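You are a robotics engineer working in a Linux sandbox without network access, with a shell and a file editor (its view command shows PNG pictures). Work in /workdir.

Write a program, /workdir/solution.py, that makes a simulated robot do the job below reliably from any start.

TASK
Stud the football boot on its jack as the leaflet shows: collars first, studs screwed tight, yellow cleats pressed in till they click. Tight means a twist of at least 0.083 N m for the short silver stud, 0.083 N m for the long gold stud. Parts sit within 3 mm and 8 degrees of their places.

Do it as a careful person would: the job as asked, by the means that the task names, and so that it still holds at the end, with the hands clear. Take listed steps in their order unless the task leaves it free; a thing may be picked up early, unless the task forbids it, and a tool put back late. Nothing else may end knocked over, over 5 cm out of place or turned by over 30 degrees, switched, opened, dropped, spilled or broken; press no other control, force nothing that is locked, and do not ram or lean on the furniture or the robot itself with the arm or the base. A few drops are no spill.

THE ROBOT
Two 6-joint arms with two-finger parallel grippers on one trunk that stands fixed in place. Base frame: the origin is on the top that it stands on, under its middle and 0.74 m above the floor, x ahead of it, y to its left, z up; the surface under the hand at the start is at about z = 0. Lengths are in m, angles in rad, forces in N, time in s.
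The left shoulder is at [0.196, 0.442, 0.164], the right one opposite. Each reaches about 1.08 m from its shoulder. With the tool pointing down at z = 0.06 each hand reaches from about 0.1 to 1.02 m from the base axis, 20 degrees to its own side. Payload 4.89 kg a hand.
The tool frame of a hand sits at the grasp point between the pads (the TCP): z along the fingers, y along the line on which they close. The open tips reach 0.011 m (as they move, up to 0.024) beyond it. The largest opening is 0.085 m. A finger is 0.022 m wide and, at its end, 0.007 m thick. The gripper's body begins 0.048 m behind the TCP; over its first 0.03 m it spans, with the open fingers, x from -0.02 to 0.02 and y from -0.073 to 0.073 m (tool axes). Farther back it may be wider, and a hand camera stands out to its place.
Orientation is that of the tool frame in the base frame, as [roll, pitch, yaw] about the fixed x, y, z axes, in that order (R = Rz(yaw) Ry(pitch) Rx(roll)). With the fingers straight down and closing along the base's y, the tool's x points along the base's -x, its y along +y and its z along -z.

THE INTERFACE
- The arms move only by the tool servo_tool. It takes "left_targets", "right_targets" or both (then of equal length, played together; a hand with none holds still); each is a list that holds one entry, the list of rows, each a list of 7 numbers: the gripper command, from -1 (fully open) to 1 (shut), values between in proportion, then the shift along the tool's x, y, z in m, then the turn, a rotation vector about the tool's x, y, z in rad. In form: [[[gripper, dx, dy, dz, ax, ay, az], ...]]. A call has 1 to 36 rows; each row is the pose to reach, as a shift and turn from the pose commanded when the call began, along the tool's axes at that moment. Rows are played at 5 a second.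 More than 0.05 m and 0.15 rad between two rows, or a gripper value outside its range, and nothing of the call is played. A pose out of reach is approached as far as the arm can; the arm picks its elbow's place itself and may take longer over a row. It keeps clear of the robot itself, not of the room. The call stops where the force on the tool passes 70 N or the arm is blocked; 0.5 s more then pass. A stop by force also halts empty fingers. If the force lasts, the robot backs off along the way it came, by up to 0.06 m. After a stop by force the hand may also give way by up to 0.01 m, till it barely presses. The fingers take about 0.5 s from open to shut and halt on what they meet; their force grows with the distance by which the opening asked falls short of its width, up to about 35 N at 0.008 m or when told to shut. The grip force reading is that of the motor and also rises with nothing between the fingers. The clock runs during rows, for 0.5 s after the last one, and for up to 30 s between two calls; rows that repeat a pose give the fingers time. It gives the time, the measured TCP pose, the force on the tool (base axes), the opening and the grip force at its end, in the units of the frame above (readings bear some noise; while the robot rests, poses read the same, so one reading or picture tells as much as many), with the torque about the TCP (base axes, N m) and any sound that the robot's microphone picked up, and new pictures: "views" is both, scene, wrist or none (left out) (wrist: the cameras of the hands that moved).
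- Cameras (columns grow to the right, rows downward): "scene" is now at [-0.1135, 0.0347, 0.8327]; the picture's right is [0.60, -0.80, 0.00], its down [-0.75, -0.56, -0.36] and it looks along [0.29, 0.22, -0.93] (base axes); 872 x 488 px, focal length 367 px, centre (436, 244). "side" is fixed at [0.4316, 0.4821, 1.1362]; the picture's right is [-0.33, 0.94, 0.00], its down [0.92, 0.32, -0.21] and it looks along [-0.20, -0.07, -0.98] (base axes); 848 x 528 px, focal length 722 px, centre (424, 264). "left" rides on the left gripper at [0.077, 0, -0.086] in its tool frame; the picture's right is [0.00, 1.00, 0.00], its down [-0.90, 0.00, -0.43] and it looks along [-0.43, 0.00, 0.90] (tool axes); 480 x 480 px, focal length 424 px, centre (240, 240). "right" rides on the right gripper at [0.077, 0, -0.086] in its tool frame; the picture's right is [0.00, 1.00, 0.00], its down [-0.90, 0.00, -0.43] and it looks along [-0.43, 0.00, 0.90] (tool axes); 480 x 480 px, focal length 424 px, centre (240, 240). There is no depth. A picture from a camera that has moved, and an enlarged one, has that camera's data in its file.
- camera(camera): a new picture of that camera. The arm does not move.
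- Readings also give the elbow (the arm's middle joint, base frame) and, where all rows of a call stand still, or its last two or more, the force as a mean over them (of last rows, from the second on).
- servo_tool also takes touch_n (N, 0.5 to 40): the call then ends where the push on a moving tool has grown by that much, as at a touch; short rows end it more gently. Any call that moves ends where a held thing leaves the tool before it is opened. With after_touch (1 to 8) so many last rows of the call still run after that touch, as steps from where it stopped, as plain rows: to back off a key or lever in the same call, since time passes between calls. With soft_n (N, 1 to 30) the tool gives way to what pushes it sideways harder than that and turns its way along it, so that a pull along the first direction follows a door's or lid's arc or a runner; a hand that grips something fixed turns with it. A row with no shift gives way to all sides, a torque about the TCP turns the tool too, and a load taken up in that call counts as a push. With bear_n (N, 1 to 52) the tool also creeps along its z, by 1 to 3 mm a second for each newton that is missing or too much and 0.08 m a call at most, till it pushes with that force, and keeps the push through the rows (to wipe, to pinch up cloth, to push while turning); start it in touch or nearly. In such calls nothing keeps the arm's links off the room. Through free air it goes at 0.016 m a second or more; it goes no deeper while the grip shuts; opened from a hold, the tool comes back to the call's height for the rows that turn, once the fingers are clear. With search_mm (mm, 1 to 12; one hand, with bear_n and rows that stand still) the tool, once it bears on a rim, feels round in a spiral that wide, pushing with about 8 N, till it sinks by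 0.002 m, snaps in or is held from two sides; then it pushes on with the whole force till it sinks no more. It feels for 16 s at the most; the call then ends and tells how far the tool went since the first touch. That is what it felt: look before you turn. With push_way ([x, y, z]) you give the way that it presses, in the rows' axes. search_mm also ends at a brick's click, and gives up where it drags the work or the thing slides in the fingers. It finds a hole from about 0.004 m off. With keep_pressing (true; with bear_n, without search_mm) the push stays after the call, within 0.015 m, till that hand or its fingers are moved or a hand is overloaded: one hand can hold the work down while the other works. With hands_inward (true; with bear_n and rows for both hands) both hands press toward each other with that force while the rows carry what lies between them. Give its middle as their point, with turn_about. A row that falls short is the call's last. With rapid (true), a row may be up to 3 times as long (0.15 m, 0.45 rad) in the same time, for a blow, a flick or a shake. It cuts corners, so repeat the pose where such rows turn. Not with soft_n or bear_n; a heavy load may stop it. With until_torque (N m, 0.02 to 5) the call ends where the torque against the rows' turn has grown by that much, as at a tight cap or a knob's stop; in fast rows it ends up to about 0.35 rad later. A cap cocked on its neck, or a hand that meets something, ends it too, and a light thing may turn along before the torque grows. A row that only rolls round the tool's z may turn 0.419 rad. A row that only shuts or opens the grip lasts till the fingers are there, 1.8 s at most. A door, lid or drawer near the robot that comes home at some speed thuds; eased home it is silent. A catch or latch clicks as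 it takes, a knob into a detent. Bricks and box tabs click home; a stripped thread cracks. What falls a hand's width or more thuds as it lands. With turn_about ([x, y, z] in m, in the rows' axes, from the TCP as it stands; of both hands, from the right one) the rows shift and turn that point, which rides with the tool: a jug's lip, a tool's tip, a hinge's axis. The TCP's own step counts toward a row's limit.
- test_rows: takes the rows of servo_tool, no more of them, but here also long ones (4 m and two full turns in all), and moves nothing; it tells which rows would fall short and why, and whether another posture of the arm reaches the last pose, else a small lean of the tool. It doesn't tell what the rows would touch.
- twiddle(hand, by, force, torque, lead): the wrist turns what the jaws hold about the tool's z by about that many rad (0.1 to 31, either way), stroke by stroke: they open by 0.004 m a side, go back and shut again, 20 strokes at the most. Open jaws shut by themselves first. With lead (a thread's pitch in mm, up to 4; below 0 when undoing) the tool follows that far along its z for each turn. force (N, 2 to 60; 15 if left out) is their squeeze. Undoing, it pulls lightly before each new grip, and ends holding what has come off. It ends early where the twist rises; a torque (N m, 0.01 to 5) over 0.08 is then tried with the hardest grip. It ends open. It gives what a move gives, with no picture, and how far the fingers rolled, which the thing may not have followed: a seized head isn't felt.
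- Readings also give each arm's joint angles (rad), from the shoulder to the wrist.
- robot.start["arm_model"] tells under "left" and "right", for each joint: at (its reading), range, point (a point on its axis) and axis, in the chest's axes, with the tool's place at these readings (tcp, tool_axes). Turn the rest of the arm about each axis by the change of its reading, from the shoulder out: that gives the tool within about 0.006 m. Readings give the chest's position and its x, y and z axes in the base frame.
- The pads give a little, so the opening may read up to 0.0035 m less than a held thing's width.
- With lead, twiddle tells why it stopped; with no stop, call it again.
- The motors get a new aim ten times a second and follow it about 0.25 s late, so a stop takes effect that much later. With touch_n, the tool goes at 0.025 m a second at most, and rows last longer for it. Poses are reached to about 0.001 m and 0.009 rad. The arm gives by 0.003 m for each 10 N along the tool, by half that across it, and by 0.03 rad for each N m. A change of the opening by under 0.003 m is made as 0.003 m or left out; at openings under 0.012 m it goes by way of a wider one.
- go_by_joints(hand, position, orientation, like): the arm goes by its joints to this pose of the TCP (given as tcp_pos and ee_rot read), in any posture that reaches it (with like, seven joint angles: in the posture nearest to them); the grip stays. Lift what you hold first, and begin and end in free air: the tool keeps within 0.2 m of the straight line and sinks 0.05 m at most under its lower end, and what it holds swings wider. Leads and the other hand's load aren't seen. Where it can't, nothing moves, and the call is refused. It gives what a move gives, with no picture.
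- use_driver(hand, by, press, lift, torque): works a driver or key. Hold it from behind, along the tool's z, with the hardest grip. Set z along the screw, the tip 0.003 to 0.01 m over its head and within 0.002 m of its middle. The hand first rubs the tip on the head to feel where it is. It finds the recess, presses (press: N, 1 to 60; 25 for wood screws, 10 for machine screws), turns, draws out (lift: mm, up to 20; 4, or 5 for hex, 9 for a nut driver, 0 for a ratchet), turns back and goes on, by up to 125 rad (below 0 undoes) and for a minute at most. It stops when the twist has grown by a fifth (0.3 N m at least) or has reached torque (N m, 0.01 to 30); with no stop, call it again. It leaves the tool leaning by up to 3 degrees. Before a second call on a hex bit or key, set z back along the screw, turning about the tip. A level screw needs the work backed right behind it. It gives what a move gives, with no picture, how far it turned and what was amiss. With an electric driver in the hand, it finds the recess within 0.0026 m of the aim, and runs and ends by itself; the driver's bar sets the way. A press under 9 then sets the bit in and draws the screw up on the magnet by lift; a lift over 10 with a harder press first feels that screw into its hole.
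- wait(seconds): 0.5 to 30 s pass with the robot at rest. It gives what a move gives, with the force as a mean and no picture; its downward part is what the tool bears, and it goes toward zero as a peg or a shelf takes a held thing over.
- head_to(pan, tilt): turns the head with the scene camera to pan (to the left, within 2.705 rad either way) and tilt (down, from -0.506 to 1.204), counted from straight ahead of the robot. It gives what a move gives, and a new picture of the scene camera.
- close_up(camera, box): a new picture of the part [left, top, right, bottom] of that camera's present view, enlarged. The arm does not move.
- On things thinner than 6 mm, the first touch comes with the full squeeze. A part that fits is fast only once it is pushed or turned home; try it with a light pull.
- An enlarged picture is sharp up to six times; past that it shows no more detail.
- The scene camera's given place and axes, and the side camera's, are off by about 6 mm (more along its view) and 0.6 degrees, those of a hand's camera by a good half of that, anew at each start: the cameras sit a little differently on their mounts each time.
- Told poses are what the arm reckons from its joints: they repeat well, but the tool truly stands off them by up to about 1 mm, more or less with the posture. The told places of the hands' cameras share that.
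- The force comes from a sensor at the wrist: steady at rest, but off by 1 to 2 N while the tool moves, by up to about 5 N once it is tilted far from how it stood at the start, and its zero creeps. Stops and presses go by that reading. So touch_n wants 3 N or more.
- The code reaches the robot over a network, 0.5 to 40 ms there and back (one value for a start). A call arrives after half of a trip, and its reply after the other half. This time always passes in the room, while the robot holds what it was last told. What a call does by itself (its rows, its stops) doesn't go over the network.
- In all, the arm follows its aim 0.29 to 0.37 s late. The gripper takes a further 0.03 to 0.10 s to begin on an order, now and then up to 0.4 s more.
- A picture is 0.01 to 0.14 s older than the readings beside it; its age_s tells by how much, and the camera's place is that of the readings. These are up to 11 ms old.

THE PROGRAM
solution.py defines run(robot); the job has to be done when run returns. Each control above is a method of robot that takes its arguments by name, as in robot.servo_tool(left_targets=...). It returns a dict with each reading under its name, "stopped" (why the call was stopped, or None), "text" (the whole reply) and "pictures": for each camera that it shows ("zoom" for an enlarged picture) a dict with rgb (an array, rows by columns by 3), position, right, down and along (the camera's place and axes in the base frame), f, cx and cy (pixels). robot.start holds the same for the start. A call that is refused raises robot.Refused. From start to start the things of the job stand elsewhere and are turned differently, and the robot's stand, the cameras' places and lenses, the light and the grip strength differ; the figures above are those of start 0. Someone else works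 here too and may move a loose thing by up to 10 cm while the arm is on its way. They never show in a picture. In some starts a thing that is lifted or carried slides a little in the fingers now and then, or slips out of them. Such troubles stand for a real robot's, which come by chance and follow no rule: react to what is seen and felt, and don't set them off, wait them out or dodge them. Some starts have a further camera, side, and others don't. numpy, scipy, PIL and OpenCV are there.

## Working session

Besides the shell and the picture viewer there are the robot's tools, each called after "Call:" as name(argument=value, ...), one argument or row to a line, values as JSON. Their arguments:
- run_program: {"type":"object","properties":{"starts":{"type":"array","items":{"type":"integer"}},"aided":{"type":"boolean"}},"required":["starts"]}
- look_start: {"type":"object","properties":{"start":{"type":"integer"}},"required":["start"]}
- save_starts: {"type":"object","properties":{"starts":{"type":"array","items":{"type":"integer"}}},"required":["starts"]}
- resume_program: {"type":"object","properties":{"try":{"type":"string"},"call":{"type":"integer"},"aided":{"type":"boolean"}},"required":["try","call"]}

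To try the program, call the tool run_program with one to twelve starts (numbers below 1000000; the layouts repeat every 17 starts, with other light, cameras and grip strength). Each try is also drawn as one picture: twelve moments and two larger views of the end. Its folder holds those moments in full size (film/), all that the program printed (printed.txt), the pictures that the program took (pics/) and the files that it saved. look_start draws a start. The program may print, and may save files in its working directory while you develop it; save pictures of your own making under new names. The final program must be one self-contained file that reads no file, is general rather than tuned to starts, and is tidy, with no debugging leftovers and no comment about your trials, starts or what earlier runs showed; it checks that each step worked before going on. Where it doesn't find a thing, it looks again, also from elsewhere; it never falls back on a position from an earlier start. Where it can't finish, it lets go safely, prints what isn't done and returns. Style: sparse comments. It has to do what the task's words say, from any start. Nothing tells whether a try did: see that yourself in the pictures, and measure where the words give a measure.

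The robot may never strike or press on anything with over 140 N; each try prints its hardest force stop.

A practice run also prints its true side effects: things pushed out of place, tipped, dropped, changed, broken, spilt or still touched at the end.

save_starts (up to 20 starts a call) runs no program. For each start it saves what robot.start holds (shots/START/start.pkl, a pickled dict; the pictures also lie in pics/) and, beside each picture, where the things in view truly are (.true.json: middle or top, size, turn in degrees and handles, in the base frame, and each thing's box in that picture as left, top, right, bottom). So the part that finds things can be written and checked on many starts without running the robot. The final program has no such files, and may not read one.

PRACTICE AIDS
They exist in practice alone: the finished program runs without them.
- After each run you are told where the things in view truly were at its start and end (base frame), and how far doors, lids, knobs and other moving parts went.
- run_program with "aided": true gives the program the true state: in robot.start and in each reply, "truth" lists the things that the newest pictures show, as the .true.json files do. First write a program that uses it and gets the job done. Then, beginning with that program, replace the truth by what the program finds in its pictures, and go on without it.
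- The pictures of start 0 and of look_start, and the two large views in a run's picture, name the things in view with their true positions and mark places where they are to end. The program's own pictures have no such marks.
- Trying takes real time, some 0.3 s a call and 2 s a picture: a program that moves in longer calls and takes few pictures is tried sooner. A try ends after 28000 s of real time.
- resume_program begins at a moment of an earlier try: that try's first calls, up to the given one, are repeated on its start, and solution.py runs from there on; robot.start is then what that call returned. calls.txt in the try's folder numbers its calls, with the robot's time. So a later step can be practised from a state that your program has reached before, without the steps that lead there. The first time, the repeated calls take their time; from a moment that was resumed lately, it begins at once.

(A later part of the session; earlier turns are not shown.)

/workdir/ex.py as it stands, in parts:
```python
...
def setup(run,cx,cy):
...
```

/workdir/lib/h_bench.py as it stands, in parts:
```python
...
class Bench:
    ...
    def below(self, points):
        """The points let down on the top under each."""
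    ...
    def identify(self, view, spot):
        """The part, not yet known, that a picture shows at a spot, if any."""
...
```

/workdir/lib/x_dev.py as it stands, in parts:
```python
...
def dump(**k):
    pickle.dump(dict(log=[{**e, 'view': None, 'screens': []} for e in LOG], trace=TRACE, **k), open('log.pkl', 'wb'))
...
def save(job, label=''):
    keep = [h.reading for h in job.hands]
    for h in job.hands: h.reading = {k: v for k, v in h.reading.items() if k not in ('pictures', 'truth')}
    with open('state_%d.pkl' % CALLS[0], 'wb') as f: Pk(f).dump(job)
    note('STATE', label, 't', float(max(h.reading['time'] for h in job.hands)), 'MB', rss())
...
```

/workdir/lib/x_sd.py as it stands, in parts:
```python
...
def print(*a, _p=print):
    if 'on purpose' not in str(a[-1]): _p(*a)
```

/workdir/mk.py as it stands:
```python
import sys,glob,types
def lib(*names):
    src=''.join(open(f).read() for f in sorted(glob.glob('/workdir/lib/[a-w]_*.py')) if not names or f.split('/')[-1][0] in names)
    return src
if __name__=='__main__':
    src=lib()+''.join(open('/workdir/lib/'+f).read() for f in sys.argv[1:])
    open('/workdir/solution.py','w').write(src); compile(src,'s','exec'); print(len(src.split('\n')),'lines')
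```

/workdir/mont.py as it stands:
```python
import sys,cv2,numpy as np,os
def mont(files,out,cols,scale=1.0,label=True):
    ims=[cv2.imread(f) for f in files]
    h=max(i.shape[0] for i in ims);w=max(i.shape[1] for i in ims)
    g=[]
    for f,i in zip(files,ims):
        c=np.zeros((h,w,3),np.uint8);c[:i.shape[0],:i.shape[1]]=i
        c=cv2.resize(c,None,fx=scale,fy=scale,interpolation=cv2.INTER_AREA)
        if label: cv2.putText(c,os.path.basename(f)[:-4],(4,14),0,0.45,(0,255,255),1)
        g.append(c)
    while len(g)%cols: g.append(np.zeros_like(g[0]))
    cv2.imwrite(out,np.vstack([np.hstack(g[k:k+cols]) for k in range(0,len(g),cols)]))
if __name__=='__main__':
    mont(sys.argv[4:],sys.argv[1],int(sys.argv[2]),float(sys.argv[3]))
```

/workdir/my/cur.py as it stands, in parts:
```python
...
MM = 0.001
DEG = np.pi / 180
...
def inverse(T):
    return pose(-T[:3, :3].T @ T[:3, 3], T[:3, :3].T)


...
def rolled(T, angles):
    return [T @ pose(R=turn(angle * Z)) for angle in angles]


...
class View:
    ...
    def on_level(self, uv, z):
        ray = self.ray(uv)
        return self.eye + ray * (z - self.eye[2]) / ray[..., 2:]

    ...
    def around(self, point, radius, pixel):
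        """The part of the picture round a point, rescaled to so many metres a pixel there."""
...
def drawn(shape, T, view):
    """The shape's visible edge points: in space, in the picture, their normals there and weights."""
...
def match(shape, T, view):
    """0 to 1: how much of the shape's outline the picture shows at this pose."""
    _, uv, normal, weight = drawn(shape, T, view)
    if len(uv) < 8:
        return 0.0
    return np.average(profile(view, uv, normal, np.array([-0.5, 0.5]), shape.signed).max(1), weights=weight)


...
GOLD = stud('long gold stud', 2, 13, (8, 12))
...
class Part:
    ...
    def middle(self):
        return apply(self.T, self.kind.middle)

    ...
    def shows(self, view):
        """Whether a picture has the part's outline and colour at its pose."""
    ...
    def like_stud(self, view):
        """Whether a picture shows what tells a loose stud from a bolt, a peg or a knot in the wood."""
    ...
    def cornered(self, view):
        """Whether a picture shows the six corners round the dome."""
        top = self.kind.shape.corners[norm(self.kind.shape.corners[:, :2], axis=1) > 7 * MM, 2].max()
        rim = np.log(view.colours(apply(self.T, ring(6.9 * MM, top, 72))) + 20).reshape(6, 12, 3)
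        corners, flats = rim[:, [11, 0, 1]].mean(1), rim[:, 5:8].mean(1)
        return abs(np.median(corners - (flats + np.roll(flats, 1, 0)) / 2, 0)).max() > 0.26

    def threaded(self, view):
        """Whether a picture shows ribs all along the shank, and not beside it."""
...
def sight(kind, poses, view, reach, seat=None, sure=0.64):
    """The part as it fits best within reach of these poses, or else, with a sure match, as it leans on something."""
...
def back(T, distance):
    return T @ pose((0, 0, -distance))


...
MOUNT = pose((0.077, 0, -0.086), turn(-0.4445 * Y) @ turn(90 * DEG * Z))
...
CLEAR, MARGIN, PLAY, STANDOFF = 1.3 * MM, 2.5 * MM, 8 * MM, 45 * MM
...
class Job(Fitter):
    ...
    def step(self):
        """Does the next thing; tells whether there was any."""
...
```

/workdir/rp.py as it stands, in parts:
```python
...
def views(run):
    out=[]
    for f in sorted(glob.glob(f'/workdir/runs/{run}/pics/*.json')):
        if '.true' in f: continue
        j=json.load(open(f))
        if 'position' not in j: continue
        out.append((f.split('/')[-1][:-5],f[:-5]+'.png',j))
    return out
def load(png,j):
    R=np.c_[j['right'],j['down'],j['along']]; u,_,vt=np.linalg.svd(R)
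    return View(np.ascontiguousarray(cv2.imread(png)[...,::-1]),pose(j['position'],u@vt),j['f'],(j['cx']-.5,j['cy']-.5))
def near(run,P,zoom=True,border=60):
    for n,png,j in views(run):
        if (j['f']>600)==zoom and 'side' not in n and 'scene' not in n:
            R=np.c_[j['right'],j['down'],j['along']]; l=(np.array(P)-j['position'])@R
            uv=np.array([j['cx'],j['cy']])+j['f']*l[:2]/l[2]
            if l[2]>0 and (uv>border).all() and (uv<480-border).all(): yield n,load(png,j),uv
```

View /workdir/runs/056_start157/film.png

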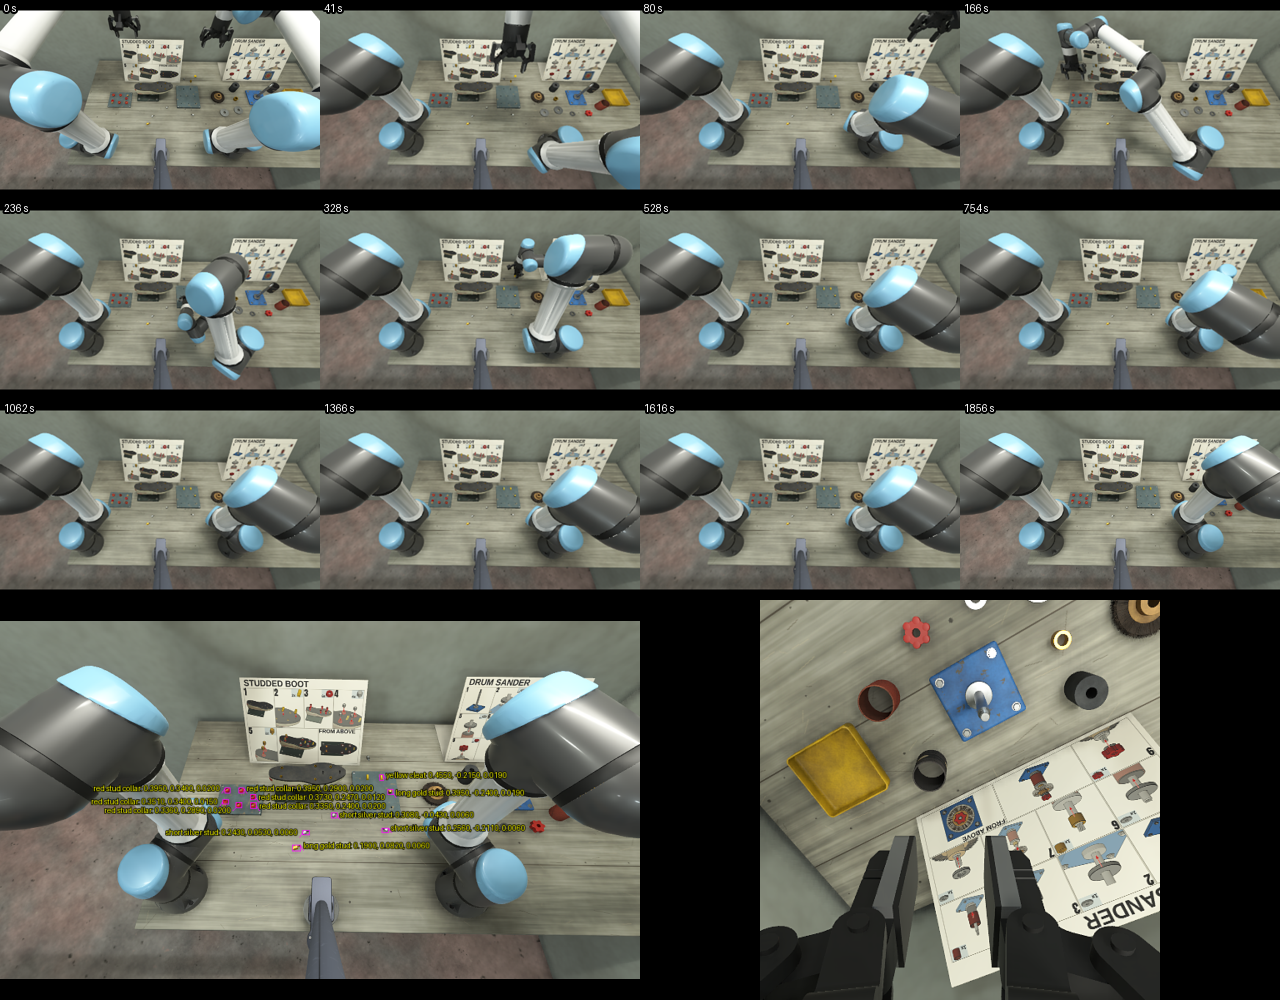

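```bash
cd /workdir && ls runs/056_start157; sed -n 115,175p runs/056_start157/calls.txt | cut -c1-330; cat ex.py; cat lib/f_hand.py
```

```text
calls.txt
film
film.png
pics
printed.txt
solution.py
115 202.8 s servo_tool
116 204.8 s servo_tool
117 206.1 s servo_tool
118 209.3 s servo_tool
119 210.9 s servo_tool
120 212.6 s servo_tool
121 214.0 s servo_tool
122 215.7 s servo_tool
123 218.2 s servo_tool
124 218.2 s close_up
125 222.9 s servo_tool
126 228.7 s servo_tool
127 233.7 s servo_tool
128 233.7 s close_up
129 236.1 s servo_tool
130 239.3 s servo_tool
131 241.4 s servo_tool
132 242.8 s servo_tool
133 247.2 s servo_tool
134 247.3 s close_up
135 248.2 s servo_tool
136 249.7 s servo_tool
137 250.9 s servo_tool
138 252.4 s servo_tool
139 253.6 s servo_tool
140 255.1 s servo_tool
141 256.5 s servo_tool
142 256.6 s close_up
143 261.0 s servo_tool
144 265.2 s servo_tool
145 265.2 s close_up
146 267.3 s servo_tool
147 270.5 s servo_tool
148 272.6 s servo_tool
149 273.8 s servo_tool
150 276.3 s servo_tool
151 277.8 s servo_tool
152 279.2 s servo_tool
153 280.7 s servo_tool
154 282.1 s servo_tool
155 284.6 s servo_tool
156 284.6 s close_up
157 293.0 s servo_tool
158 293.0 s close_up
159 295.1 s servo_tool
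160 298.4 s servo_tool
161 300.6 s servo_tool
162 301.9 s servo_tool
163 306.1 s servo_tool
164 306.1 s close_up
165 307.4 s servo_tool
166 308.8 s servo_tool
167 310.1 s servo_tool
168 311.5 s servo_tool
169 313.0 s servo_tool
170 314.4 s servo_tool
171 315.9 s servo_tool
172 315.9 s close_up
173 319.9 s servo_tool
174 322.8 s servo_tool
175 322.8 s close_up
# rebuild bench + mounts for a final-build run
from rp import *
import glob
def setup(run,cx,cy):
    f=sorted(glob.glob('/workdir/runs/051_start78/state_*.pkl'),key=lambda s:int(s.split('_')[-1][:-4]))[1]
    job=state('051_start78',int(f.split('_')[-1][:-4]))
    job.bench=Bench(pose((cx+.03,cy-.48,0)),pose((cx,cy,0)),pose((cx+.04,cy-.23,0)))
    V=sorted(((int(n.split('_')[0]),n,png,j) for n,png,j in views(run) if not n.startswith('000')),key=lambda e:e[0])
    mounts={}
    for name in ('left','right'):
        k=next(i for i,e in enumerate(V) if name in e[1])
        q,mounts[name]=find_mount([load(*V[i][2:]) for i in (k-2,k-1,k-3)]); print(name,round(q,2),((inverse(MOUNT)@mounts[name])[:3,3]/MM).round(1))
    D={e[0]:e for e in V}
    def true(n,name):
        v=load(*D[n][2:]); tool=v.T@inverse(MOUNT); return View(v.rgb,tool@mounts[name],v.f,v.centre),tool
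    return job,V,true


# ------------------------------------------------------------------- hands

OPEN, RISE = 0.085, 0.012
MOUNT = pose((0.077, 0, -0.086), turn(-0.4445 * Y) @ turn(90 * DEG * Z))
PARK = {'left': pose((0.36, 0.7, 0.52), down(0.5)), 'right': pose((0.36, -0.7, 0.52), down(-0.5))}
PARKED = {name: idle_blocks(name, T) for name, T in PARK.items()}


def pad_strips(inner, root, length):
    """The edges of the grey strips on the finger pads, as the hand's camera sees them."""
    outer = inner + 5.08
    strip = np.array([(11, outer, root + 0.8 * length), (11, outer, root),
                      (11, inner, root), (11, inner, root + length)])
    return [strip, strip[::-1] * [1, -1, 1]]


def find_mount(pictures):
    """The camera's pose on the hand, from pictures of the two open fingers and of the shut ones."""
    left, right, closed = (View(v.rgb, MOUNT, v.f, v.centre) for v in pictures)
    backs = [[(7.5, y + 1.4, 17), (7.5, y - 1.4, 17)] for y in (-9.1, 9.1)]
    wide, shut, ends = (Outline(lines, 0.25, closed=False) for lines in (
        pad_strips(44.3, -26.3, 34), pad_strips(0.77, -13.3, 14) + 2 * backs, backs))
    sights, middle = [(wide, left), (wide, right)], shut.points.mean(0)
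    small, fits = closed.around(middle, 0.026, 0.2 * MM), []
    found = search(shut, [pose(unit(middle - small.eye) * k * MM) for k in range(-16, 17, 2)], small, 65)[:3]
    for (_, T, shift), roll in itertools.product(found, (-0.015, 0, 0.015)):
        T = shifted(T, small.T[:3, :2] @ shift * small.depth(apply(T, middle)) / small.f) @ pose(R=turn(roll * Z))
        T = refine([(shut, closed)], T, [3 * MM] * 3 + [0] * 3, reaches=(6, 4))
        T = refine([*sights, (shut, closed)], T, [3 * MM] * 3 + [0.01] * 3, reaches=(20, 12, 8, 5))
        T = refine(sights, T, [MM, MM, 0] + [0.005] * 3, reaches=(4, 3, 2))
        T = refine([(ends, closed)], T, [0, 0, 3 * MM, 0, 0, 0], reaches=(12, 6, 3))
        fits.append((min(match(shape, T, view) for shape, view in (*sights, (ends, closed))), inverse(T) @ MOUNT))
    return max(fits, key=lambda fit: fit[0])


class Hand:
    def __init__(self, robot, name):
        self.robot, self.name, self.reading = robot, name, robot.start
        self.aim, self.opening, self.mount = self.at(), OPEN, MOUNT
        self.part = self.hold = self.source = None

    def read(self, key):
        return np.array(self.reading[f'{self.name}_{key}'], float)

    def width(self):
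        return float(self.read('gripper_width').clip(0, OPEN))

    def at(self):
        return pose(self.read('tcp_pos'), Rotation.from_euler('xyz', self.read('ee_rot')).as_matrix())

    def play(self, poses, openings=None, **options):
        """Plays poses as rows; tells whether the touch or torque asked for ended them."""
        steps = list(zip(poses, openings or [self.opening] * len(poses)))
        while steps:
            count = next((i for i, (T, _) in enumerate(steps[:36]) if gap(self.aim, T)[1] > 2.9), 36)
            rows = [[1 - 2 * opening / OPEN, *D[:3, 3], *turn_of(D[:3, :3])]
                    for T, opening in steps[:count] for D in [inverse(self.aim) @ T]]
            try:
                self.reading = self.robot.servo_tool(**{f'{self.name}_targets': [np.array(rows).tolist()]}, **options)
            except self.robot.Refused as refusal:
                raise Trouble(str(refusal)) from refusal
            (self.aim, self.opening), steps = steps[:count][-1], steps[count:]
            stopped = self.reading['stopped']
            if 'out of reach' in self.reading['text'] or 'leant on' in self.reading['text']:
                stopped = 'the arm fell short or met something'
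            if stopped:
                self.aim = self.at()
                if 'asked' not in stopped:
                    raise Trouble(stopped)
            if self.part and self.empty():
                raise Trouble('a part slipped out')
            if stopped:
                return True
        return False

    def pause(self):
        """Stands still for fresh readings, which also tell whether a held part is still there."""
        self.play([self.aim])

    def miss(self):
        """How far the tool is from its aim, where 1 is as far as it may be at rest in free air."""
        return max(np.divide(gap(self.aim, self.at()), (1.6 * MM, 0.015)))

    def move(self, poses):
        self.play([*poses, poses[-1]])
        if self.miss() > 1:
            self.play([self.aim] * 2)
        if (miss := self.miss()) > 1.2 and norm(self.read('ft_force')) < 12:
            self.aim = self.at()
            note('resync', miss)
        if miss > 3:
            raise Trouble('the arm was held up')

    def go(self, T, step=0.04):
        self.move(line(self.aim, T, step))

    def feel(self, T):
        """Goes slowly to a pose; tells whether something stopped it."""
        start, way = self.aim, (T - self.aim)[:3, 3]
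        touched = self.play([*line(start, T, 4 * MM), T], touch_n=7)
        if touched:
            self.aim = between(start, T, (self.aim - start)[:3, 3] @ way / (way @ way))
        return touched

    def bear(self, T):
        """Aims at a pose that may lie beyond a stop, and gives the upward force on the hand."""
        self.play([*line(self.aim, T, 4 * MM), T, T])
        return self.read('mean force')[2]

    def push(self, force, level):
        """Goes down in small steps till the upward force is this much or the aim is at this level."""
        while self.aim[2, 3] > level and self.read('mean force')[2] < force and not self.clicked():
            self.bear(shifted(self.aim, -1.7 * MM * Z))

    def clicked(self):
        return any(sound in str(self.reading.get('heard')) for sound in ('snap', 'click'))

    def tug(self, idle=np.inf):
        """Whether what the fingers hold resists a light pull; idle is the force read in free air."""
        rest = shifted(self.aim, (self.at() - self.aim)[2, 3] * Z)
        pulled = self.bear(shifted(rest, 3.5 * MM * Z))
        return min(self.bear(rest), idle) - pulled > 3

    def twist(self):
        """The torque about the vertical at rest, as a mean of some readings."""
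        readings = []
        for _ in range(3):
            self.pause()
            readings.append(self.read('ft_torque')[2])
        return np.mean(readings)

    def grip(self, opening):
        self.play([self.aim] * 3, [opening] * 3)

    def roll(self, angle, **options):
        """Rolls the tool about its own axis; tells whether a torque stopped it."""
        angles = np.linspace(0, angle, int(abs(angle) / 0.4) + 2)
        stopped = self.play(rolled(self.aim, [*angles[1:], angle]), **options)
        if stopped:
            self.play([self.aim] * 4)
            self.aim = self.at()
        return stopped

    def lift(self):
        self.go(shifted(self.aim, RISE * Z), 6 * MM)

    def clasp(self, width):
        self.play([self.aim] * 5, [width + 3 * MM] * 2 + [0] * 3)

    def empty(self):
        return self.width() < 3 * MM

    def look(self, box=None):
        """A picture of the hand's camera, or an enlarged part of it."""
        if box is None:
            reply = self.robot.camera(camera=self.name)
        else:
            reply = self.robot.close_up(camera=self.name, box=[float(b) for b in box])
        picture, T = next(iter(reply['pictures'].values())), self.at()
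        return View(np.ascontiguousarray(picture['rgb']), T @ self.mount, picture['f'],
                    (picture['cx'] - 0.5, picture['cy'] - 0.5), finger_blocks(T, self.width()))

    def zoom(self, points, border):
        """An enlarged picture that shows these points with a border round them."""
        view, points = View(None, self.at() @ self.mount, 423.83, (240, 240)), np.atleast_2d(points)
        uv = view.project(points)
        half = np.clip(np.ptp(uv, axis=0).max() / 2 + border * view.f / view.depth(points).min(), 40, 240)
        middle = np.clip((uv.min(0) + uv.max(0)) / 2, half, 480 - half)
        return self.look(np.rint([*(middle - half), *(middle + half)]))

    def calibrate(self):
        self.grip(0)
        closed = self.look((160, 265, 320, 425))
        self.grip(OPEN)
        quality, mount = find_mount([self.look((0, 275, 170, 445)), self.look((310, 275, 480, 445)), closed])
        if quality > 0.6:
            self.mount = mount

    def balls(self):
        """The gripper and what it holds, as balls in the tool frame."""
        balls = gripper_balls(self.width())
        if self.part is None:
            return balls
        corners = apply(self.hold, self.part.kind.shape.corners[::5])
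        return np.vstack([balls, np.c_[corners, np.full(len(corners), 2 * MM)]])
```

```bash
cd /workdir && sed -n 175,230p runs/056_start157/calls.txt | tr '\n' ';' | cut -c1-1800; echo; ls runs/056_start157/pics | grep png | sed -n 55,120p | tr '\n' ' '; cat rp.py | head -30
```

```text
175 322.8 s close_up;176 324.9 s servo_tool;177 328.2 s servo_tool;178 330.2 s servo_tool;179 331.7 s servo_tool;180 335.0 s servo_tool;181 336.4 s servo_tool;182 337.9 s servo_tool;183 339.3 s servo_tool;184 340.8 s servo_tool;185 343.1 s servo_tool;186 343.1 s close_up;187 348.4 s servo_tool;188 348.4 s close_up;189 350.8 s servo_tool;190 354.1 s servo_tool;191 355.7 s servo_tool;192 357.0 s servo_tool;193 361.9 s servo_tool;194 361.9 s close_up;195 362.9 s servo_tool;196 364.4 s servo_tool;197 365.6 s servo_tool;198 367.1 s servo_tool;199 368.3 s servo_tool;200 369.8 s servo_tool;201 371.2 s servo_tool;202 371.3 s close_up;203 402.5 s servo_tool;204 408.4 s servo_tool;205 410.8 s servo_tool;206 410.8 s close_up;207 414.7 s servo_tool;208 417.4 s servo_tool;209 418.8 s servo_tool;210 449.9 s servo_tool;211 449.9 s close_up;212 453.0 s servo_tool;213 456.0 s servo_tool;214 457.5 s servo_tool;215 488.6 s servo_tool;216 488.6 s close_up;217 492.4 s servo_tool;218 495.3 s servo_tool;219 496.8 s servo_tool;220 527.9 s servo_tool;221 527.9 s close_up;222 531.6 s servo_tool;223 534.6 s servo_tool;224 536.1 s servo_tool;225 567.1 s servo_tool;226 567.2 s close_up;227 570.9 s servo_tool;228 573.8 s servo_tool;229 575.2 s servo_tool;230 606.3 s servo_tool;

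121_zoom.png 122_zoom.png 124_zoom.png 127_zoom.png 129_zoom.png 132_zoom.png 136_zoom.png 148_zoom.png 153_zoom.png 160_zoom.png 169_zoom.png 173_zoom.png 185_zoom.png 187_zoom.png 194_zoom.png 203_zoom.png 206_zoom.png 218_zoom.png 221_zoom.png 227_zoom.png 236_zoom.png 241_zoom.png 247_zoom.png 253_zoom.png 259_zoom.png 265_zoom.png 271_zoom.png 277_zoom.png 283_zoom.png 288_zoom.png 294_zoom.png 300_zoom.png 306_zoom.png 311_zoom.png 317_zoom.png 323_zoom.png 328_zoom.png 334_zoom.png 339_zoom.png 345_zoom.png 350_zoom.png 356_zoom.png 361_zoom.png 367_zoom.png 372_zoom.png 378_zoom.png 383_zoom.png 389_zoom.png 394_zoom.png 399_zoom.png 405_zoom.png 410_zoom.png 416_zoom.png 421_zoom.png 426_zoom.png 432_zoom.png 437_zoom.png 443_zoom.png 448_zoom.png 453_zoom.png 459_zoom.png # views from a run's own pictures folder
from off import *
import glob,json
def views(run):
    out=[]
    for f in sorted(glob.glob(f'/workdir/runs/{run}/pics/*.json')):
        if '.true' in f: continue
        j=json.load(open(f))
        if 'position' not in j: continue
        out.append((f.split('/')[-1][:-5],f[:-5]+'.png',j))
    return out
def load(png,j):
    R=np.c_[j['right'],j['down'],j['along']]; u,_,vt=np.linalg.svd(R)
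    return View(np.ascontiguousarray(cv2.imread(png)[...,::-1]),pose(j['position'],u@vt),j['f'],(j['cx']-.5,j['cy']-.5))
def near(run,P,zoom=True,border=60):
    for n,png,j in views(run):
        if (j['f']>600)==zoom and 'side' not in n and 'scene' not in n:
            R=np.c_[j['right'],j['down'],j['along']]; l=(np.array(P)-j['position'])@R
            uv=np.array([j['cx'],j['cy']])+j['f']*l[:2]/l[2]
            if l[2]>0 and (uv>border).all() and (uv<480-border).all(): yield n,load(png,j),uv
```

```bash
cd /workdir && d=runs/056_start157/pics; python3 mont.py my/m157.png 4 0.6 $d/236_zoom.png $d/241_zoom.png $d/247_zoom.png $d/253_zoom.png $d/259_zoom.png $d/300_zoom.png $d/399_zoom.png $d/459_zoom.png; python3 - <<'E'
from rp import *
for n,png,j in views('056_start157'):
    if int(n[:3])>=236:
        v=load(png,j); T=v.T@inverse(MOUNT); print(n,(T[:3,3]/MM).round(1),T[:3,2].round(2),T[:3,1].round(2),(back(T,-STANDOFF)[:3,3]/MM).round(1))
E
```

```text
236_zoom [ 457.9 -250.6   84.2] [-0.02  0.43 -0.9 ] [-1.   -0.02  0.01] [ 457.  -231.2   43.6]
241_zoom [ 370.  -530.    77.8] [ 0.13 -0.14 -0.98] [ 0.92 -0.34  0.17] [ 375.9 -536.3   33.7]
247_zoom [ 369.6 -529.7   78. ] [ 0.13 -0.14 -0.98] [ 0.92 -0.34  0.17] [ 375.6 -536.    33.9]
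253_zoom [ 370.  -529.8   77.3] [ 0.13 -0.14 -0.98] [ 0.92 -0.34  0.17] [ 375.9 -536.1   33.2]
259_zoom [ 369.4 -530.2   76.9] [ 0.13 -0.14 -0.98] [ 0.92 -0.34  0.17] [ 375.4 -536.5   32.8]
265_zoom [ 369.3 -530.2   77. ] [ 0.13 -0.14 -0.98] [ 0.92 -0.34  0.17] [ 375.3 -536.5   32.8]
271_zoom [ 369.7 -530.    77.8] [ 0.13 -0.14 -0.98] [ 0.92 -0.34  0.17] [ 375.7 -536.4   33.6]
277_zoom [ 369.5 -529.8   77.1] [ 0.13 -0.14 -0.98] [ 0.92 -0.34  0.17] [ 375.5 -536.1   33. ]
283_zoom [ 369.5 -530.2   77.4] [ 0.13 -0.14 -0.98] [ 0.92 -0.34  0.17] [ 375.4 -536.6   33.2]
288_zoom [ 369.4 -530.    77.4] [ 0.13 -0.14 -0.98] [ 0.92 -0.34  0.17] [ 375.3 -536.3   33.2]
294_zoom [ 369.6 -530.2   77.4] [ 0.13 -0.14 -0.98] [ 0.92 -0.34  0.17] [ 375.5 -536.5   33.2]
300_zoom [ 369.8 -530.2   77.5] [ 0.13 -0.14 -0.98] [ 0.92 -0.34  0.17] [ 375.7 -536.5   33.3]
306_zoom [ 369.6 -530.    77.7] [ 0.13 -0.14 -0.98] [ 0.92 -0.34  0.17] [ 375.5 -536.3   33.5]
311_zoom [ 369.5 -530.    77.2] [ 0.13 -0.14 -0.98] [ 0.92 -0.34  0.17] [ 375.4 -536.3   33. ]
317_zoom [ 369.6 -530.1   77.6] [ 0.13 -0.14 -0.98] [ 0.92 -0.34  0.17] [ 375.5 -536.4   33.4]
323_zoom [ 369.5 -530.1   77. ] [ 0.13 -0.14 -0.98] [ 0.92 -0.34  0.17] [ 375.4 -536.5   32.8]
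328_zoom [ 369.6 -529.8   77.3] [ 0.13 -0.14 -0.98] [ 0.92 -0.34  0.17] [ 375.5 -536.2   33.1]
334_zoom [ 369.5 -530.3   76.6] [ 0.13 -0.14 -0.98] [ 0.92 -0.34  0.17] [ 375.5 -536.7   32.4]
339_zoom [ 369.5 -530.1   77.1] [ 0.13 -0.14 -0.98] [ 0.92 -0.34  0.17] [ 375.5 -536.5   32.9]
345_zoom [ 369.6 -529.8   76.7] [ 0.13 -0.14 -0.98] [ 0.92 -0.34  0.17] [ 375.6 -536.2   32.5]
350_zoom [ 369.9 -529.7   77.4] [ 0.13 -0.14 -0.98] [ 0.92 -0.34  0.17] [ 375.8 -536.    33.3]
356_zoom [ 369.6 -530.    77.8] [ 0.13 -0.14 -0.98] [ 0.92 -0.34  0.17] [ 375.5 -536.3   33.7]
361_zoom [ 369.8 -530.1   77.2] [ 0.13 -0.14 -0.98] [ 0.92 -0.34  0.17] [ 375.7 -536.4   33.1]
367_zoom [ 370.  -530.    77.7] [ 0.13 -0.14 -0.98] [ 0.92 -0.34  0.17] [ 375.9 -536.3   33.6]
372_zoom [ 369.7 -530.    77.1] [ 0.13 -0.14 -0.98] [ 0.92 -0.34  0.17] [ 375.6 -536.3   33. ]
378_zoom [ 369.7 -530.    77.9] [ 0.13 -0.14 -0.98] [ 0.92 -0.34  0.17] [ 375.6 -536.3   33.8]
383_zoom [ 369.6 -530.1   77.9] [ 0.13 -0.14 -0.98] [ 0.92 -0.34  0.17] [ 375.5 -536.4   33.8]
389_zoom [ 369.6 -529.7   77.4] [ 0.13 -0.14 -0.98] [ 0.92 -0.34  0.17] [ 375.5 -536.    33.3]
394_zoom [ 369.4 -529.8   77.2] [ 0.13 -0.14 -0.98] [ 0.92 -0.34  0.17] [ 375.3 -536.1   33. ]
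399_zoom [ 369.6 -530.1   77.3] [ 0.13 -0.14 -0.98] [ 0.92 -0.34  0.17] [ 375.5 -536.4   33.1]
405_zoom [ 369.8 -530.2   77.1] [ 0.13 -0.14 -0.98] [ 0.92 -0.34  0.17] [ 375.7 -536.5   32.9]
410_zoom [ 369.8 -530.1   77.5] [ 0.13 -0.14 -0.98] [ 0.92 -0.34  0.17] [ 375.7 -536.4   33.4]
416_zoom [ 369.3 -530.3   77.7] [ 0.13 -0.14 -0.98] [ 0.92 -0.34  0.17] [ 375.3 -536.6   33.5]
421_zoom [ 369.1 -530.    77.5] [ 0.13 -0.14 -0.98] [ 0.92 -0.34  0.17] [ 375.1 -536.3   33.3]
426_zoom [ 369.4 -530.    77.2] [ 0.13 -0.14 -0.98] [ 0.92 -0.34  0.17] [ 375.4 -536.3   33. ]
432_zoom [ 369.1 -530.    76.9] [ 0.13 -0.14 -0.98] [ 0.92 -0.34  0.17] [ 375.1 -536.4   32.7]
437_zoom [ 369.6 -530.2   76.8] [ 0.13 -0.14 -0.98] [ 0.92 -0.34  0.17] [ 375.6 -536.6   32.6]
443_zoom [ 369.6 -530.2   76.7] [ 0.13 -0.14 -0.98] [ 0.92 -0.34  0.17] [ 375.6 -536.6   32.5]
448_zoom [ 369.4 -530.2   77.4] [ 0.13 -0.14 -0.98] [ 0.92 -0.34  0.17] [ 375.4 -536.5   33.2]
453_zoom [ 369.6 -530.1   77.2] [ 0.13 -0.14 -0.98] [ 0.92 -0.34  0.17] [ 375.6 -536.5   33. ]
459_zoom [ 369.6 -529.7   77.2] [ 0.13 -0.14 -0.98] [ 0.92 -0.34  0.17] [ 375.6 -536.    33. ]
```

View /workdir/my/m157.png

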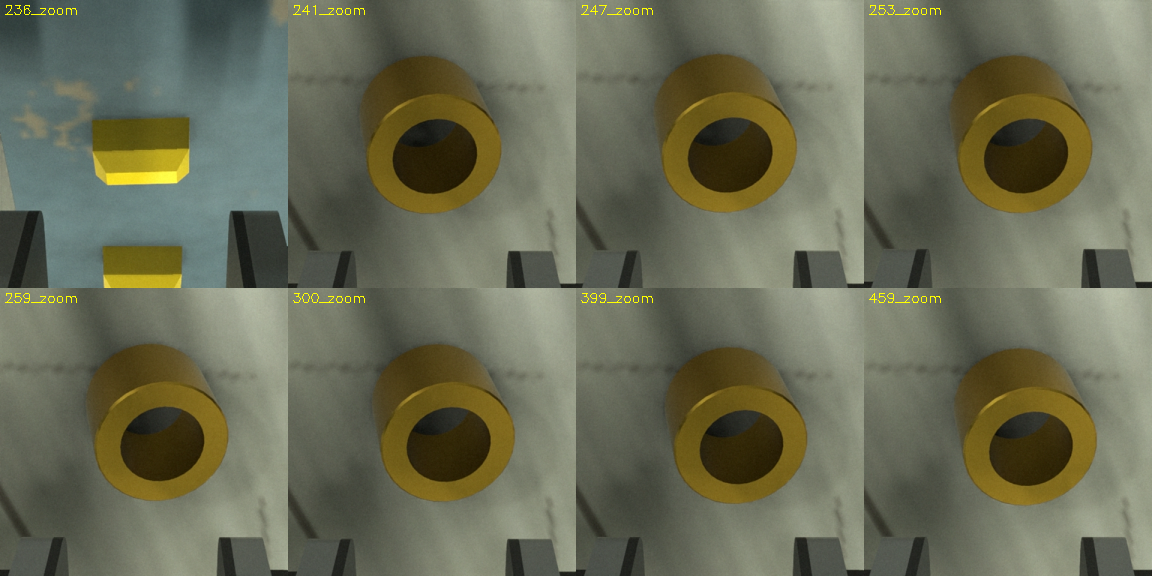

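```bash
cd /workdir && cat lib/c_parts.py; python3 - <<'E'
from rp import *
for n,v,uv in near('056_start157',(0.378,-0.539,0.01)): 
    if int(n[:3])<250: print(n,uv.round())
for n,v,uv in near('056_start157',(0.19,0.082,0.006)): print('gold',n,uv.round())
E
```

```text
# ------------------------------------------------------------------- parts
# Each part's frame has z up as it sits on the boot, and its origin on the face it sits on.

class Kind:
    """rests: its attitudes on a flat top; stages: the leans by which it is turned the right way up;
    jaws: the lines on which it is held true; core: the stretch of its axis for the pads to cover;
    depth: how far it reaches into or over its seat."""

    def __init__(self, name, count, shape, rests, stages, jaws, core, depth):
        self.name, self.count, self.shape, self.core, self.depth = name, count, shape, np.array(core) * MM, depth * MM
        self.stages = [turn(lean * DEG * X) for lean in stages]
        self.rests = [turn(yaw * DEG * Z) @ turn(tilt * DEG) for tilt, step in rests for yaw in range(0, 360, step)]
        self.jaws = ring(1, 0, jaws)
        self.spread = [2 * MM, 2 * MM, 0, *[0.2 * (len(stages) > 1)] * 2, 0.1]
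        self.middle = (shape.corners.min(0) + shape.corners.max(0)) / 2

    def laid(self, R, point):
        """Its pose in this attitude on a top, with its middle over the point."""
        return pose(point - R @ self.middle * [1, 1, 0] - (self.shape.corners @ R[2]).min() * Z, R)


def stud(name, count, length, core):
    shape = Solid([[ring(7.5, 0, 6), ring(7.5, length, 6)],
                   [ring(6.2, length), ring(5.4, length + 2.3), ring(1.9, length + 3.4)],
                   [ring(2.3, 0, 16), ring(2.3, -9.1, 16), ring(1.5, -10.6, 16)]])
    return Kind(name, count, shape, [(90 * X, 8), (0 * X, 70), (180 * X, 70)], [90], 12, core, 10.6)


SILVER = stud('short silver stud', 4, 8, (5.5, 7.5))
GOLD = stud('long gold stud', 2, 13, (8, 12))
CLEAT = Kind('yellow cleat', 2, Solid([[oblong(20, 8.5, 0), oblong(19.4, 7.4, 8), oblong(14, 3, 12)],
                                       [oblong(12, 3.8, 0), oblong(12, 3.8, -3.9), oblong(9.6, 2.1, -5.7)]]),
             [(90 * X, 8), (90 * Y, 10), (0 * X, 16), (180 * X, 16)], [90], 4, (7, 8), 5.7)
COLLAR = Kind('red collar', 6, Solid([[ring(9.8, 0), ring(8.15, 7)]], rims=[(ring(5, 7), Z), (ring(5, 0), -Z)]),
              [(0 * X, 360), (180 * X, 360), (30 * X, 20), (103 * X, 12)], [30, 103], 24, (4.5, 7), 4.1)
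KINDS, STUDS = (COLLAR, SILVER, GOLD, CLEAT), (SILVER, GOLD)


class Part:
    def __init__(self, kind, T, seat=None):
        self.kind, self.T, self.seat = kind, T, seat

    def middle(self):
        return apply(self.T, self.kind.middle)

    def beside(self, other):
        """How far it stands from another part's place or from its own seat, whichever is nearer."""
        return min(norm((self.T - place.T)[:2, 3]) for place in (other, self.seat or other))

    def stages(self):
        return [R for R in self.kind.stages if R[2, 2] > self.T[2, 2] + 0.3]

    def twins(self):
        """Its poses that look the same, where it stands on its head."""
        step = {COLLAR: 30, CLEAT: 180}.get(self.kind, 60) if self.T[2, 2] < -0.9 else 180
        return rolled(self.T, np.arange(0, 180, step) * DEG)

    def block(self):
        return Block(self.kind.shape.corners, self.T)

    def outline(self, view):
        """The points on the edges of its body that a picture should show; none if most are hidden."""
        points = self.kind.shape.edges(apply(inverse(self.T), view.eye))[0]
        points = apply(self.T, points[points[:, 2] > -0.1 * MM])
        seen = view.sees(points)
        return points[seen & (seen.mean() > 0.5)]

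    def shows(self, view):
        """Whether a picture has the part's outline and colour at its pose."""
        near, shape, centre = view.around(self.middle(), 0.02, 0.3 * MM), self.kind.shape, apply(self.T, 4 * MM * Z)
        points, lying = self.outline(near), abs(self.T[2, 2]) < 0.5
        if not len(points):
            return False
        colours = sample(tones(near.rgb), near.project(centre + 0.75 * (points - centre)))
        red, (pale, yellow) = np.median(colours[:, 1]), np.quantile(colours[:, 2], (0.3, 0.8))
        plain, ribbed = (pale if lying else yellow) < 0.2, lying and self.threaded(view)
        least, coloured = {COLLAR: (0.72, red > 0.15),
                           CLEAT: (0.7, yellow > 0.05 and red < 0.22),
                           GOLD: (0.66, yellow > 0.2 and red < 0.25),
                           SILVER: (0.47 if ribbed else 0.53, plain and red < 0.12)}[self.kind]
        fit = match(shape, self.T, near)
        beside = np.mean([match(shape, shifted(self.T, step), near) for step in ring(1.5 * MM, 0, 5)])
        self.stat = (fit, fit - beside, red, yellow, pale)  # DEV
        return coloured and fit > max(least, min(beside + 0.09, 0.88))

    def like_stud(self, view):
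        """Whether a picture shows what tells a loose stud from a bolt, a peg or a knot in the wood."""
        if self.T[2, 2] < -0.9:
            near = view.around(self.middle(), 0.02, 0.3 * MM)
            fit, askew = (match(self.kind.shape, T, near) for T in rolled(self.T, [0, 30 * DEG]))
            if fit + 2 * (fit - askew) > 0.81:
                return True
        return (self.cornered if self.T[2, 2] > 0.9 else self.threaded)(view)

    def cornered(self, view):
        """Whether a picture shows the six corners round the dome."""
        top = self.kind.shape.corners[norm(self.kind.shape.corners[:, :2], axis=1) > 7 * MM, 2].max()
        rim = np.log(view.colours(apply(self.T, ring(6.9 * MM, top, 72))) + 20).reshape(6, 12, 3)
        corners, flats = rim[:, [11, 0, 1]].mean(1), rim[:, 5:8].mean(1)
        return abs(np.median(corners - (flats + np.roll(flats, 1, 0)) / 2, 0)).max() > 0.26

    def threaded(self, view):
        """Whether a picture shows ribs all along the shank, and not beside it."""
        axis = self.T[:3, 2]
        side = unit(np.cross(axis, view.eye - self.T[:3, 3]))
        along, ribs = np.arange(-9, -1.25, 0.1)[:, None] * axis + 2 * np.cross(side, axis), []
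        for offset in (0, -5, 5):
            points = self.T[:3, 3] + (along + (offset + np.linspace(-1.2, 1.2, 5))[:, None, None] * side) * MM
            grey = np.log(view.colours(points).mean(-1) + 20)
            fine = ndimage.gaussian_filter1d(grey, 1) - ndimage.gaussian_filter1d(grey, 4)
            ribs.append(abs(np.diff(fine))[:, :76].reshape(5, 4, 19).mean((0, 2)).min())
        return ribs[0] > 0.006 + 1.3 * min(ribs[1:])


def sight(kind, poses, view, reach, seat=None, sure=0.64):
    """The part as it fits best within reach of these poses, or else, with a sure match, as it leans on something."""
    quality, T = locate(kind.shape, poses, view, reach, kind.spread)
    if seat is None and quality > 0.5 and abs(T[2, 2]) < 0.6 and not Part(kind, T).shows(view):
        poses = [T, *[pose(T[:3, 3], turn(lean) @ T[:3, :3]) for lean in ring(0.3, 0, 6)]]
        quality, leaning = locate(kind.shape, poses, view, 0.003, [2 * MM, 2 * MM, 0, 0.1, 0.1, 0.1])
        T = leaning if quality > sure else T
    return Part(kind, T, seat)
105_zoom [192. 277.]
108_zoom [295. 229.]
110_zoom [146. 210.]
241_zoom [264. 308.]
247_zoom [264. 306.]
gold 127_zoom [277. 238.]
```

```bash
cd /workdir && d=runs/056_start157/pics; python3 mont.py my/m157.png 4 0.6 $d/105_zoom.png $d/108_zoom.png $d/110_zoom.png $d/127_zoom.png; cat > e18.py <<'E'
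from ex import *
job,V,true=setup('056_start157',.365,.29)
b=job.bench
for n in (105,108,110,127):
    v,tool=true(n,'right'); spot=v.on_level(np.array([240.,240]),.006)
    p=b.identify(v,spot)
    if p:
        near_=v.around(p.middle(),.02,.3*MM)
        print(n,spot/MM,p.kind.name,p.T[2,2].round(2),p.shows(v),np.round(p.stat,2),p.like_stud(v),p.cornered(v),p.threaded(v),[round(match(p.kind.shape,T,near_),2) for T in rolled(p.T,[0,30*DEG])],p.middle()/MM)
    else: print(n,None)
for n,_,png,j in V:
    if 95<n<140 and j['f']>600: v=load(png,j); print(n,(v.on_level(np.array([240.,240]),.006)/MM).round(),end='; ')
E
python3 e18.py
```

```text
left 0.9 [-0.3  2.1 -2.6]
right 0.91 [3.1 1.3 5.2]
105 None
108 None
110 None
127 [192.3044  80.1422   6.    ] long gold stud 0.0 True [0.87 0.34 0.01 0.56 0.04] True True True [np.float64(0.87), np.float64(0.74)] [190.6529  83.1657   6.4952]
98 [ 581. -265.    6.]; 100 [ 273. -430.    6.]; 103 [ 291. -530.    6.]; 105 [ 372. -531.    6.]; 108 [ 385. -543.    6.]; 110 [ 384. -524.    6.]; 113 [ 253. -215.    6.]; 115 [336. 241.   6.]; 118 [373. 241.   6.]; 120 [399. 287.   6.]; 121 [398. 344.   6.]; 122 [334. 289.   6.]; 124 [346. 339.   6.]; 127 [190.  77.   6.]; 129 [242.  54.   6.]; 132 [307. -43.   6.]; 136 [468. -31.   6.]; 
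```

View /workdir/my/m157.png

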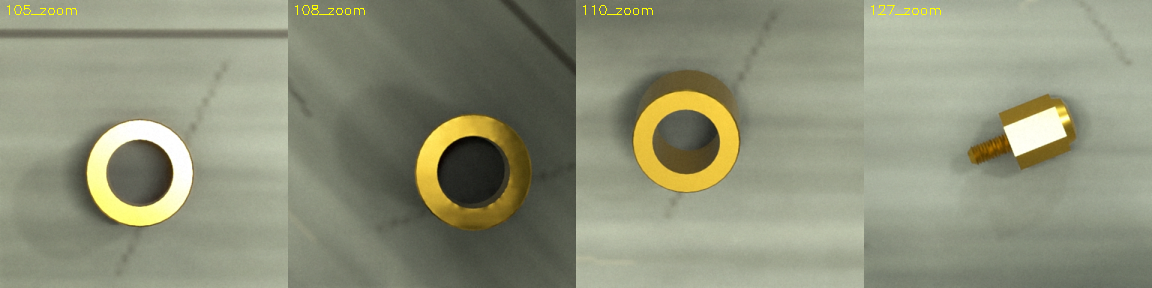

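```bash
cd /workdir && cat > e18.py <<'E'
from ex import *
job,V,true=setup('056_start157',.365,.29)
b=job.bench; rng=np.random.default_rng(0)
def rep(n,p,v):
    near_=v.around(p.middle(),.02,.3*MM)
    print(n,p.kind.name,p.T[2,2].round(2),p.shows(v),np.round(p.stat,2),p.like_stud(v),p.cornered(v),p.threaded(v),[round(float(match(p.kind.shape,T,near_)),2) for T in rolled(p.T,[0,30*DEG])],(p.middle()/MM).round(1))
for n in (105,108,110,241,247):
  for k in range(6):
    v,tool=true(n,'right'); spot=v.on_level(np.array([240.,240]),.006)+np.r_[rng.normal(0,1.5*MM,2),0]
    p=b.identify(v,spot)
    if p:
        rep(n,p,v)
        img=v.rgb[...,::-1].copy()
        for u in drawn(p.kind.shape,p.T,v)[1]: cv2.circle(img,tuple(np.int32(u)),1,(0,0,255),-1)
        cv2.imwrite(f'my/b{n}.png',img)
E
python3 e18.py; ls my/b*.png
```

```text
left 0.9 [-0.3  2.1 -2.6]
right 0.91 [3.1 1.3 5.2]
my/b.png
```

```bash
cd /workdir && cat > lib/x_t6.py <<'E'

def run(robot):
    job = Job(robot)
    try:
        job.step(); save(job)
    except Exception:
        traceback.print_exc()
    print(''.join(l for l in open('notes.txt') if 'found long' in l or 'STATE' in l)); dump()
E
python3 mk.py x_dev.py x_t6.py
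cat > e18.py <<'E'
from ex import *
job,V,true=setup('056_start157',.365,.29)
b=job.bench; rng=np.random.default_rng(0)
def rep(n,p,v):
    near_=v.around(p.middle(),.02,.3*MM)
    print(n,p.kind.name,p.T[2,2].round(2),p.shows(v),np.round(p.stat,2),p.like_stud(v),p.cornered(v),p.threaded(v),[round(float(match(p.kind.shape,T,near_)),2) for T in rolled(p.T,[0,30*DEG])],(p.middle()/MM).round(1))
for n in (105,108,110,241):
  for k in range(2):
    v,tool=true(n,'right'); spot=v.on_level(np.array([240.,240]),.006)+np.r_[rng.normal(0,1.5*MM,2),0]*k
    laid=[GOLD.laid(R,b.below(spot)) for R in GOLD.rests]
    for i,poses in enumerate((laid,[T for T in laid if abs(T[2,2])<.5])):
        p=sight(GOLD,poses,v,.011,None,.77)
        rep(n,p,v)
        img=v.rgb[...,::-1].copy()
        for u in drawn(p.kind.shape,p.T,v)[1]: cv2.circle(img,tuple(np.int32(u)),1,(0,0,255),-1)
        if k==0 and i==0: cv2.imwrite(f'my/b{n}.png',img)
E
python3 e18.py;  python3 mont.py my/m157.png 4 0.6 my/b105.png my/b108.png my/b110.png my/b241.png
```

```text
2135 lines
left 0.9 [-0.3  2.1 -2.6]
right 0.91 [3.1 1.3 5.2]
105 long gold stud 0.0 False [0.53 0.09 0.01 0.09 0.06] False False False [0.53, 0.51] [ 385.1 -532.5    6.5]
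105 long gold stud 0.0 False [0.53 0.09 0.01 0.09 0.06] False False False [0.53, 0.51] [ 385.1 -532.5    6.5]
105 long gold stud 0.0 False [0.53 0.09 0.01 0.09 0.06] False False False [0.53, 0.51] [ 385.1 -532.5    6.5]
105 long gold stud 0.0 False [0.53 0.09 0.01 0.09 0.06] False False False [0.53, 0.51] [ 385.1 -532.5    6.5]
108 long gold stud 1.0 False [ 0.67  0.09 -0.01  0.05  0.05] False False False [0.67, 0.65] [ 383.3 -529.    13.5]
108 long gold stud 0.0 False [ 0.56  0.09 -0.01  0.06  0.05] False True False [0.56, 0.56] [ 383.9 -524.5    6.5]
108 long gold stud 0.0 False [ 0.55  0.05 -0.01  0.06  0.05] False False False [0.55, 0.57] [ 378.7 -531.1    6.5]
108 long gold stud 0.0 False [ 0.55  0.05 -0.01  0.06  0.05] False False False [0.55, 0.57] [ 378.7 -531.1    6.5]
110 long gold stud 1.0 False [0.57 0.13 0.01 0.61 0.05] False False False [0.57, 0.57] [ 376.9 -528.6   13.5]
110 long gold stud 0.0 False [0.46 0.1  0.06 0.35 0.05] False False False [0.46, 0.51] [ 385.1 -524.4    6.5]
110 long gold stud 1.0 False [0.57 0.13 0.01 0.61 0.05] False False False [0.57, 0.57] [ 376.9 -528.6   13.5]
110 long gold stud 0.0 False [0.46 0.1  0.06 0.35 0.05] False False False [0.46, 0.51] [ 385.2 -524.5    6.5]
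241 long gold stud 1.0 False [0.48 0.07 0.11 0.5  0.38] False False False [0.48, 0.44] [ 379.8 -527.6   13.5]
241 long gold stud 0.0 False [0.46 0.07 0.12 0.48 0.41] False False False [0.46, 0.45] [ 384.8 -534.7    6.5]
241 long gold stud 1.0 False [0.48 0.07 0.11 0.5  0.38] False False False [0.48, 0.44] [ 379.8 -527.6   13.5]
241 long gold stud 0.0 False [0.46 0.07 0.12 0.48 0.41] False False False [0.46, 0.46] [ 384.8 -534.7    6.5]
```

View /workdir/my/m157.png

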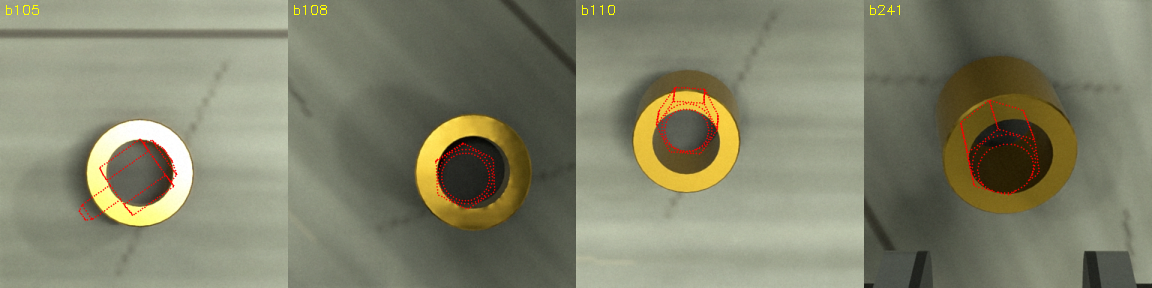

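Call:
run_program(
  starts=[157],
)

```text
start 157: the program ran to its end; ended at 169 s after 113 calls; force stops 0; side effects: none; picture: runs/057_start157/film.png
truly, at the start (base frame, m): red stud collar middle [0.335, 0.24, 0.02], turned -90.0 degrees; red stud collar middle [0.336, 0.289, 0.02], turned -86.0 degrees; red stud collar middle [0.351, 0.34, 0.015], turned -85.0 degrees; red stud collar middle [0.373, 0.247, 0.012], turned -107.0 degrees; red stud collar middle [0.395, 0.29, 0.02], turned -90.0 degrees; red stud collar middle [0.395, 0.34, 0.02], turned -90.0 degrees; short silver stud middle [0.256, -0.211, 0.006], turned 65.0 degrees; short silver stud middle [0.243, 0.053, 0.006], turned -64.0 degrees; short silver stud middle [0.308, -0.043, 0.006], turned -49.0 degrees; short silver stud middle [0.551, -0.177, 0.006], turned -169.0 degrees; long gold stud middle [0.19, 0.082, 0.006], turned 112.0 degrees; long gold stud middle [0.53, -0.227, 0.006], turned -8.0 degrees; yellow cleat middle [0.584, -0.267, 0.004], turned -77.0 degrees; yellow cleat middle [0.471, -0.033, 0.004], turned 162.0 degrees; leaflet middle [0.619, 0.067, 0.133], turned -91.0 degrees; small brush wheel middle [0.395, -0.405, 0.017], turned -90.0 degrees
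truly, at the end (base frame, m): red stud collar middle [0.335, 0.24, 0.02], turned -90.0 degrees; red stud collar middle [0.336, 0.289, 0.02], turned -86.0 degrees; red stud collar middle [0.351, 0.34, 0.015], turned -85.0 degrees; red stud collar middle [0.373, 0.247, 0.012], turned -107.0 degrees; red stud collar middle [0.395, 0.29, 0.02], turned -90.0 degrees; red stud collar middle [0.395, 0.34, 0.02], turned -90.0 degrees; short silver stud middle [0.256, -0.211, 0.006], turned 65.0 degrees; short silver stud middle [0.243, 0.053, 0.006], turned -64.0 degrees; short silver stud middle [0.308, -0.043, 0.006], turned -49.0 degrees; short silver stud middle [0.551, -0.177, 0.006], turned -169.0 degrees; long gold stud middle [0.19, 0.082, 0.006], turned 112.0 degrees; long gold stud middle [0.53, -0.227, 0.006], turned -8.0 degrees; yellow cleat middle [0.584, -0.267, 0.004], turned -77.0 degrees; leaflet middle [0.619, 0.067, 0.133], turned -91.0 degrees; small brush wheel middle [0.395, -0.405, 0.017], turned -90.0 degrees; rubber drum middle [0.465, -0.53, 0.03], turned -90.0 degrees
81 found long go [530.,-226.1,6.5] lean 90.00 False
103 found long go [189.4,82.4,6.5] lean 90.00 False
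113 STATE  t 169.40 MB 273
```

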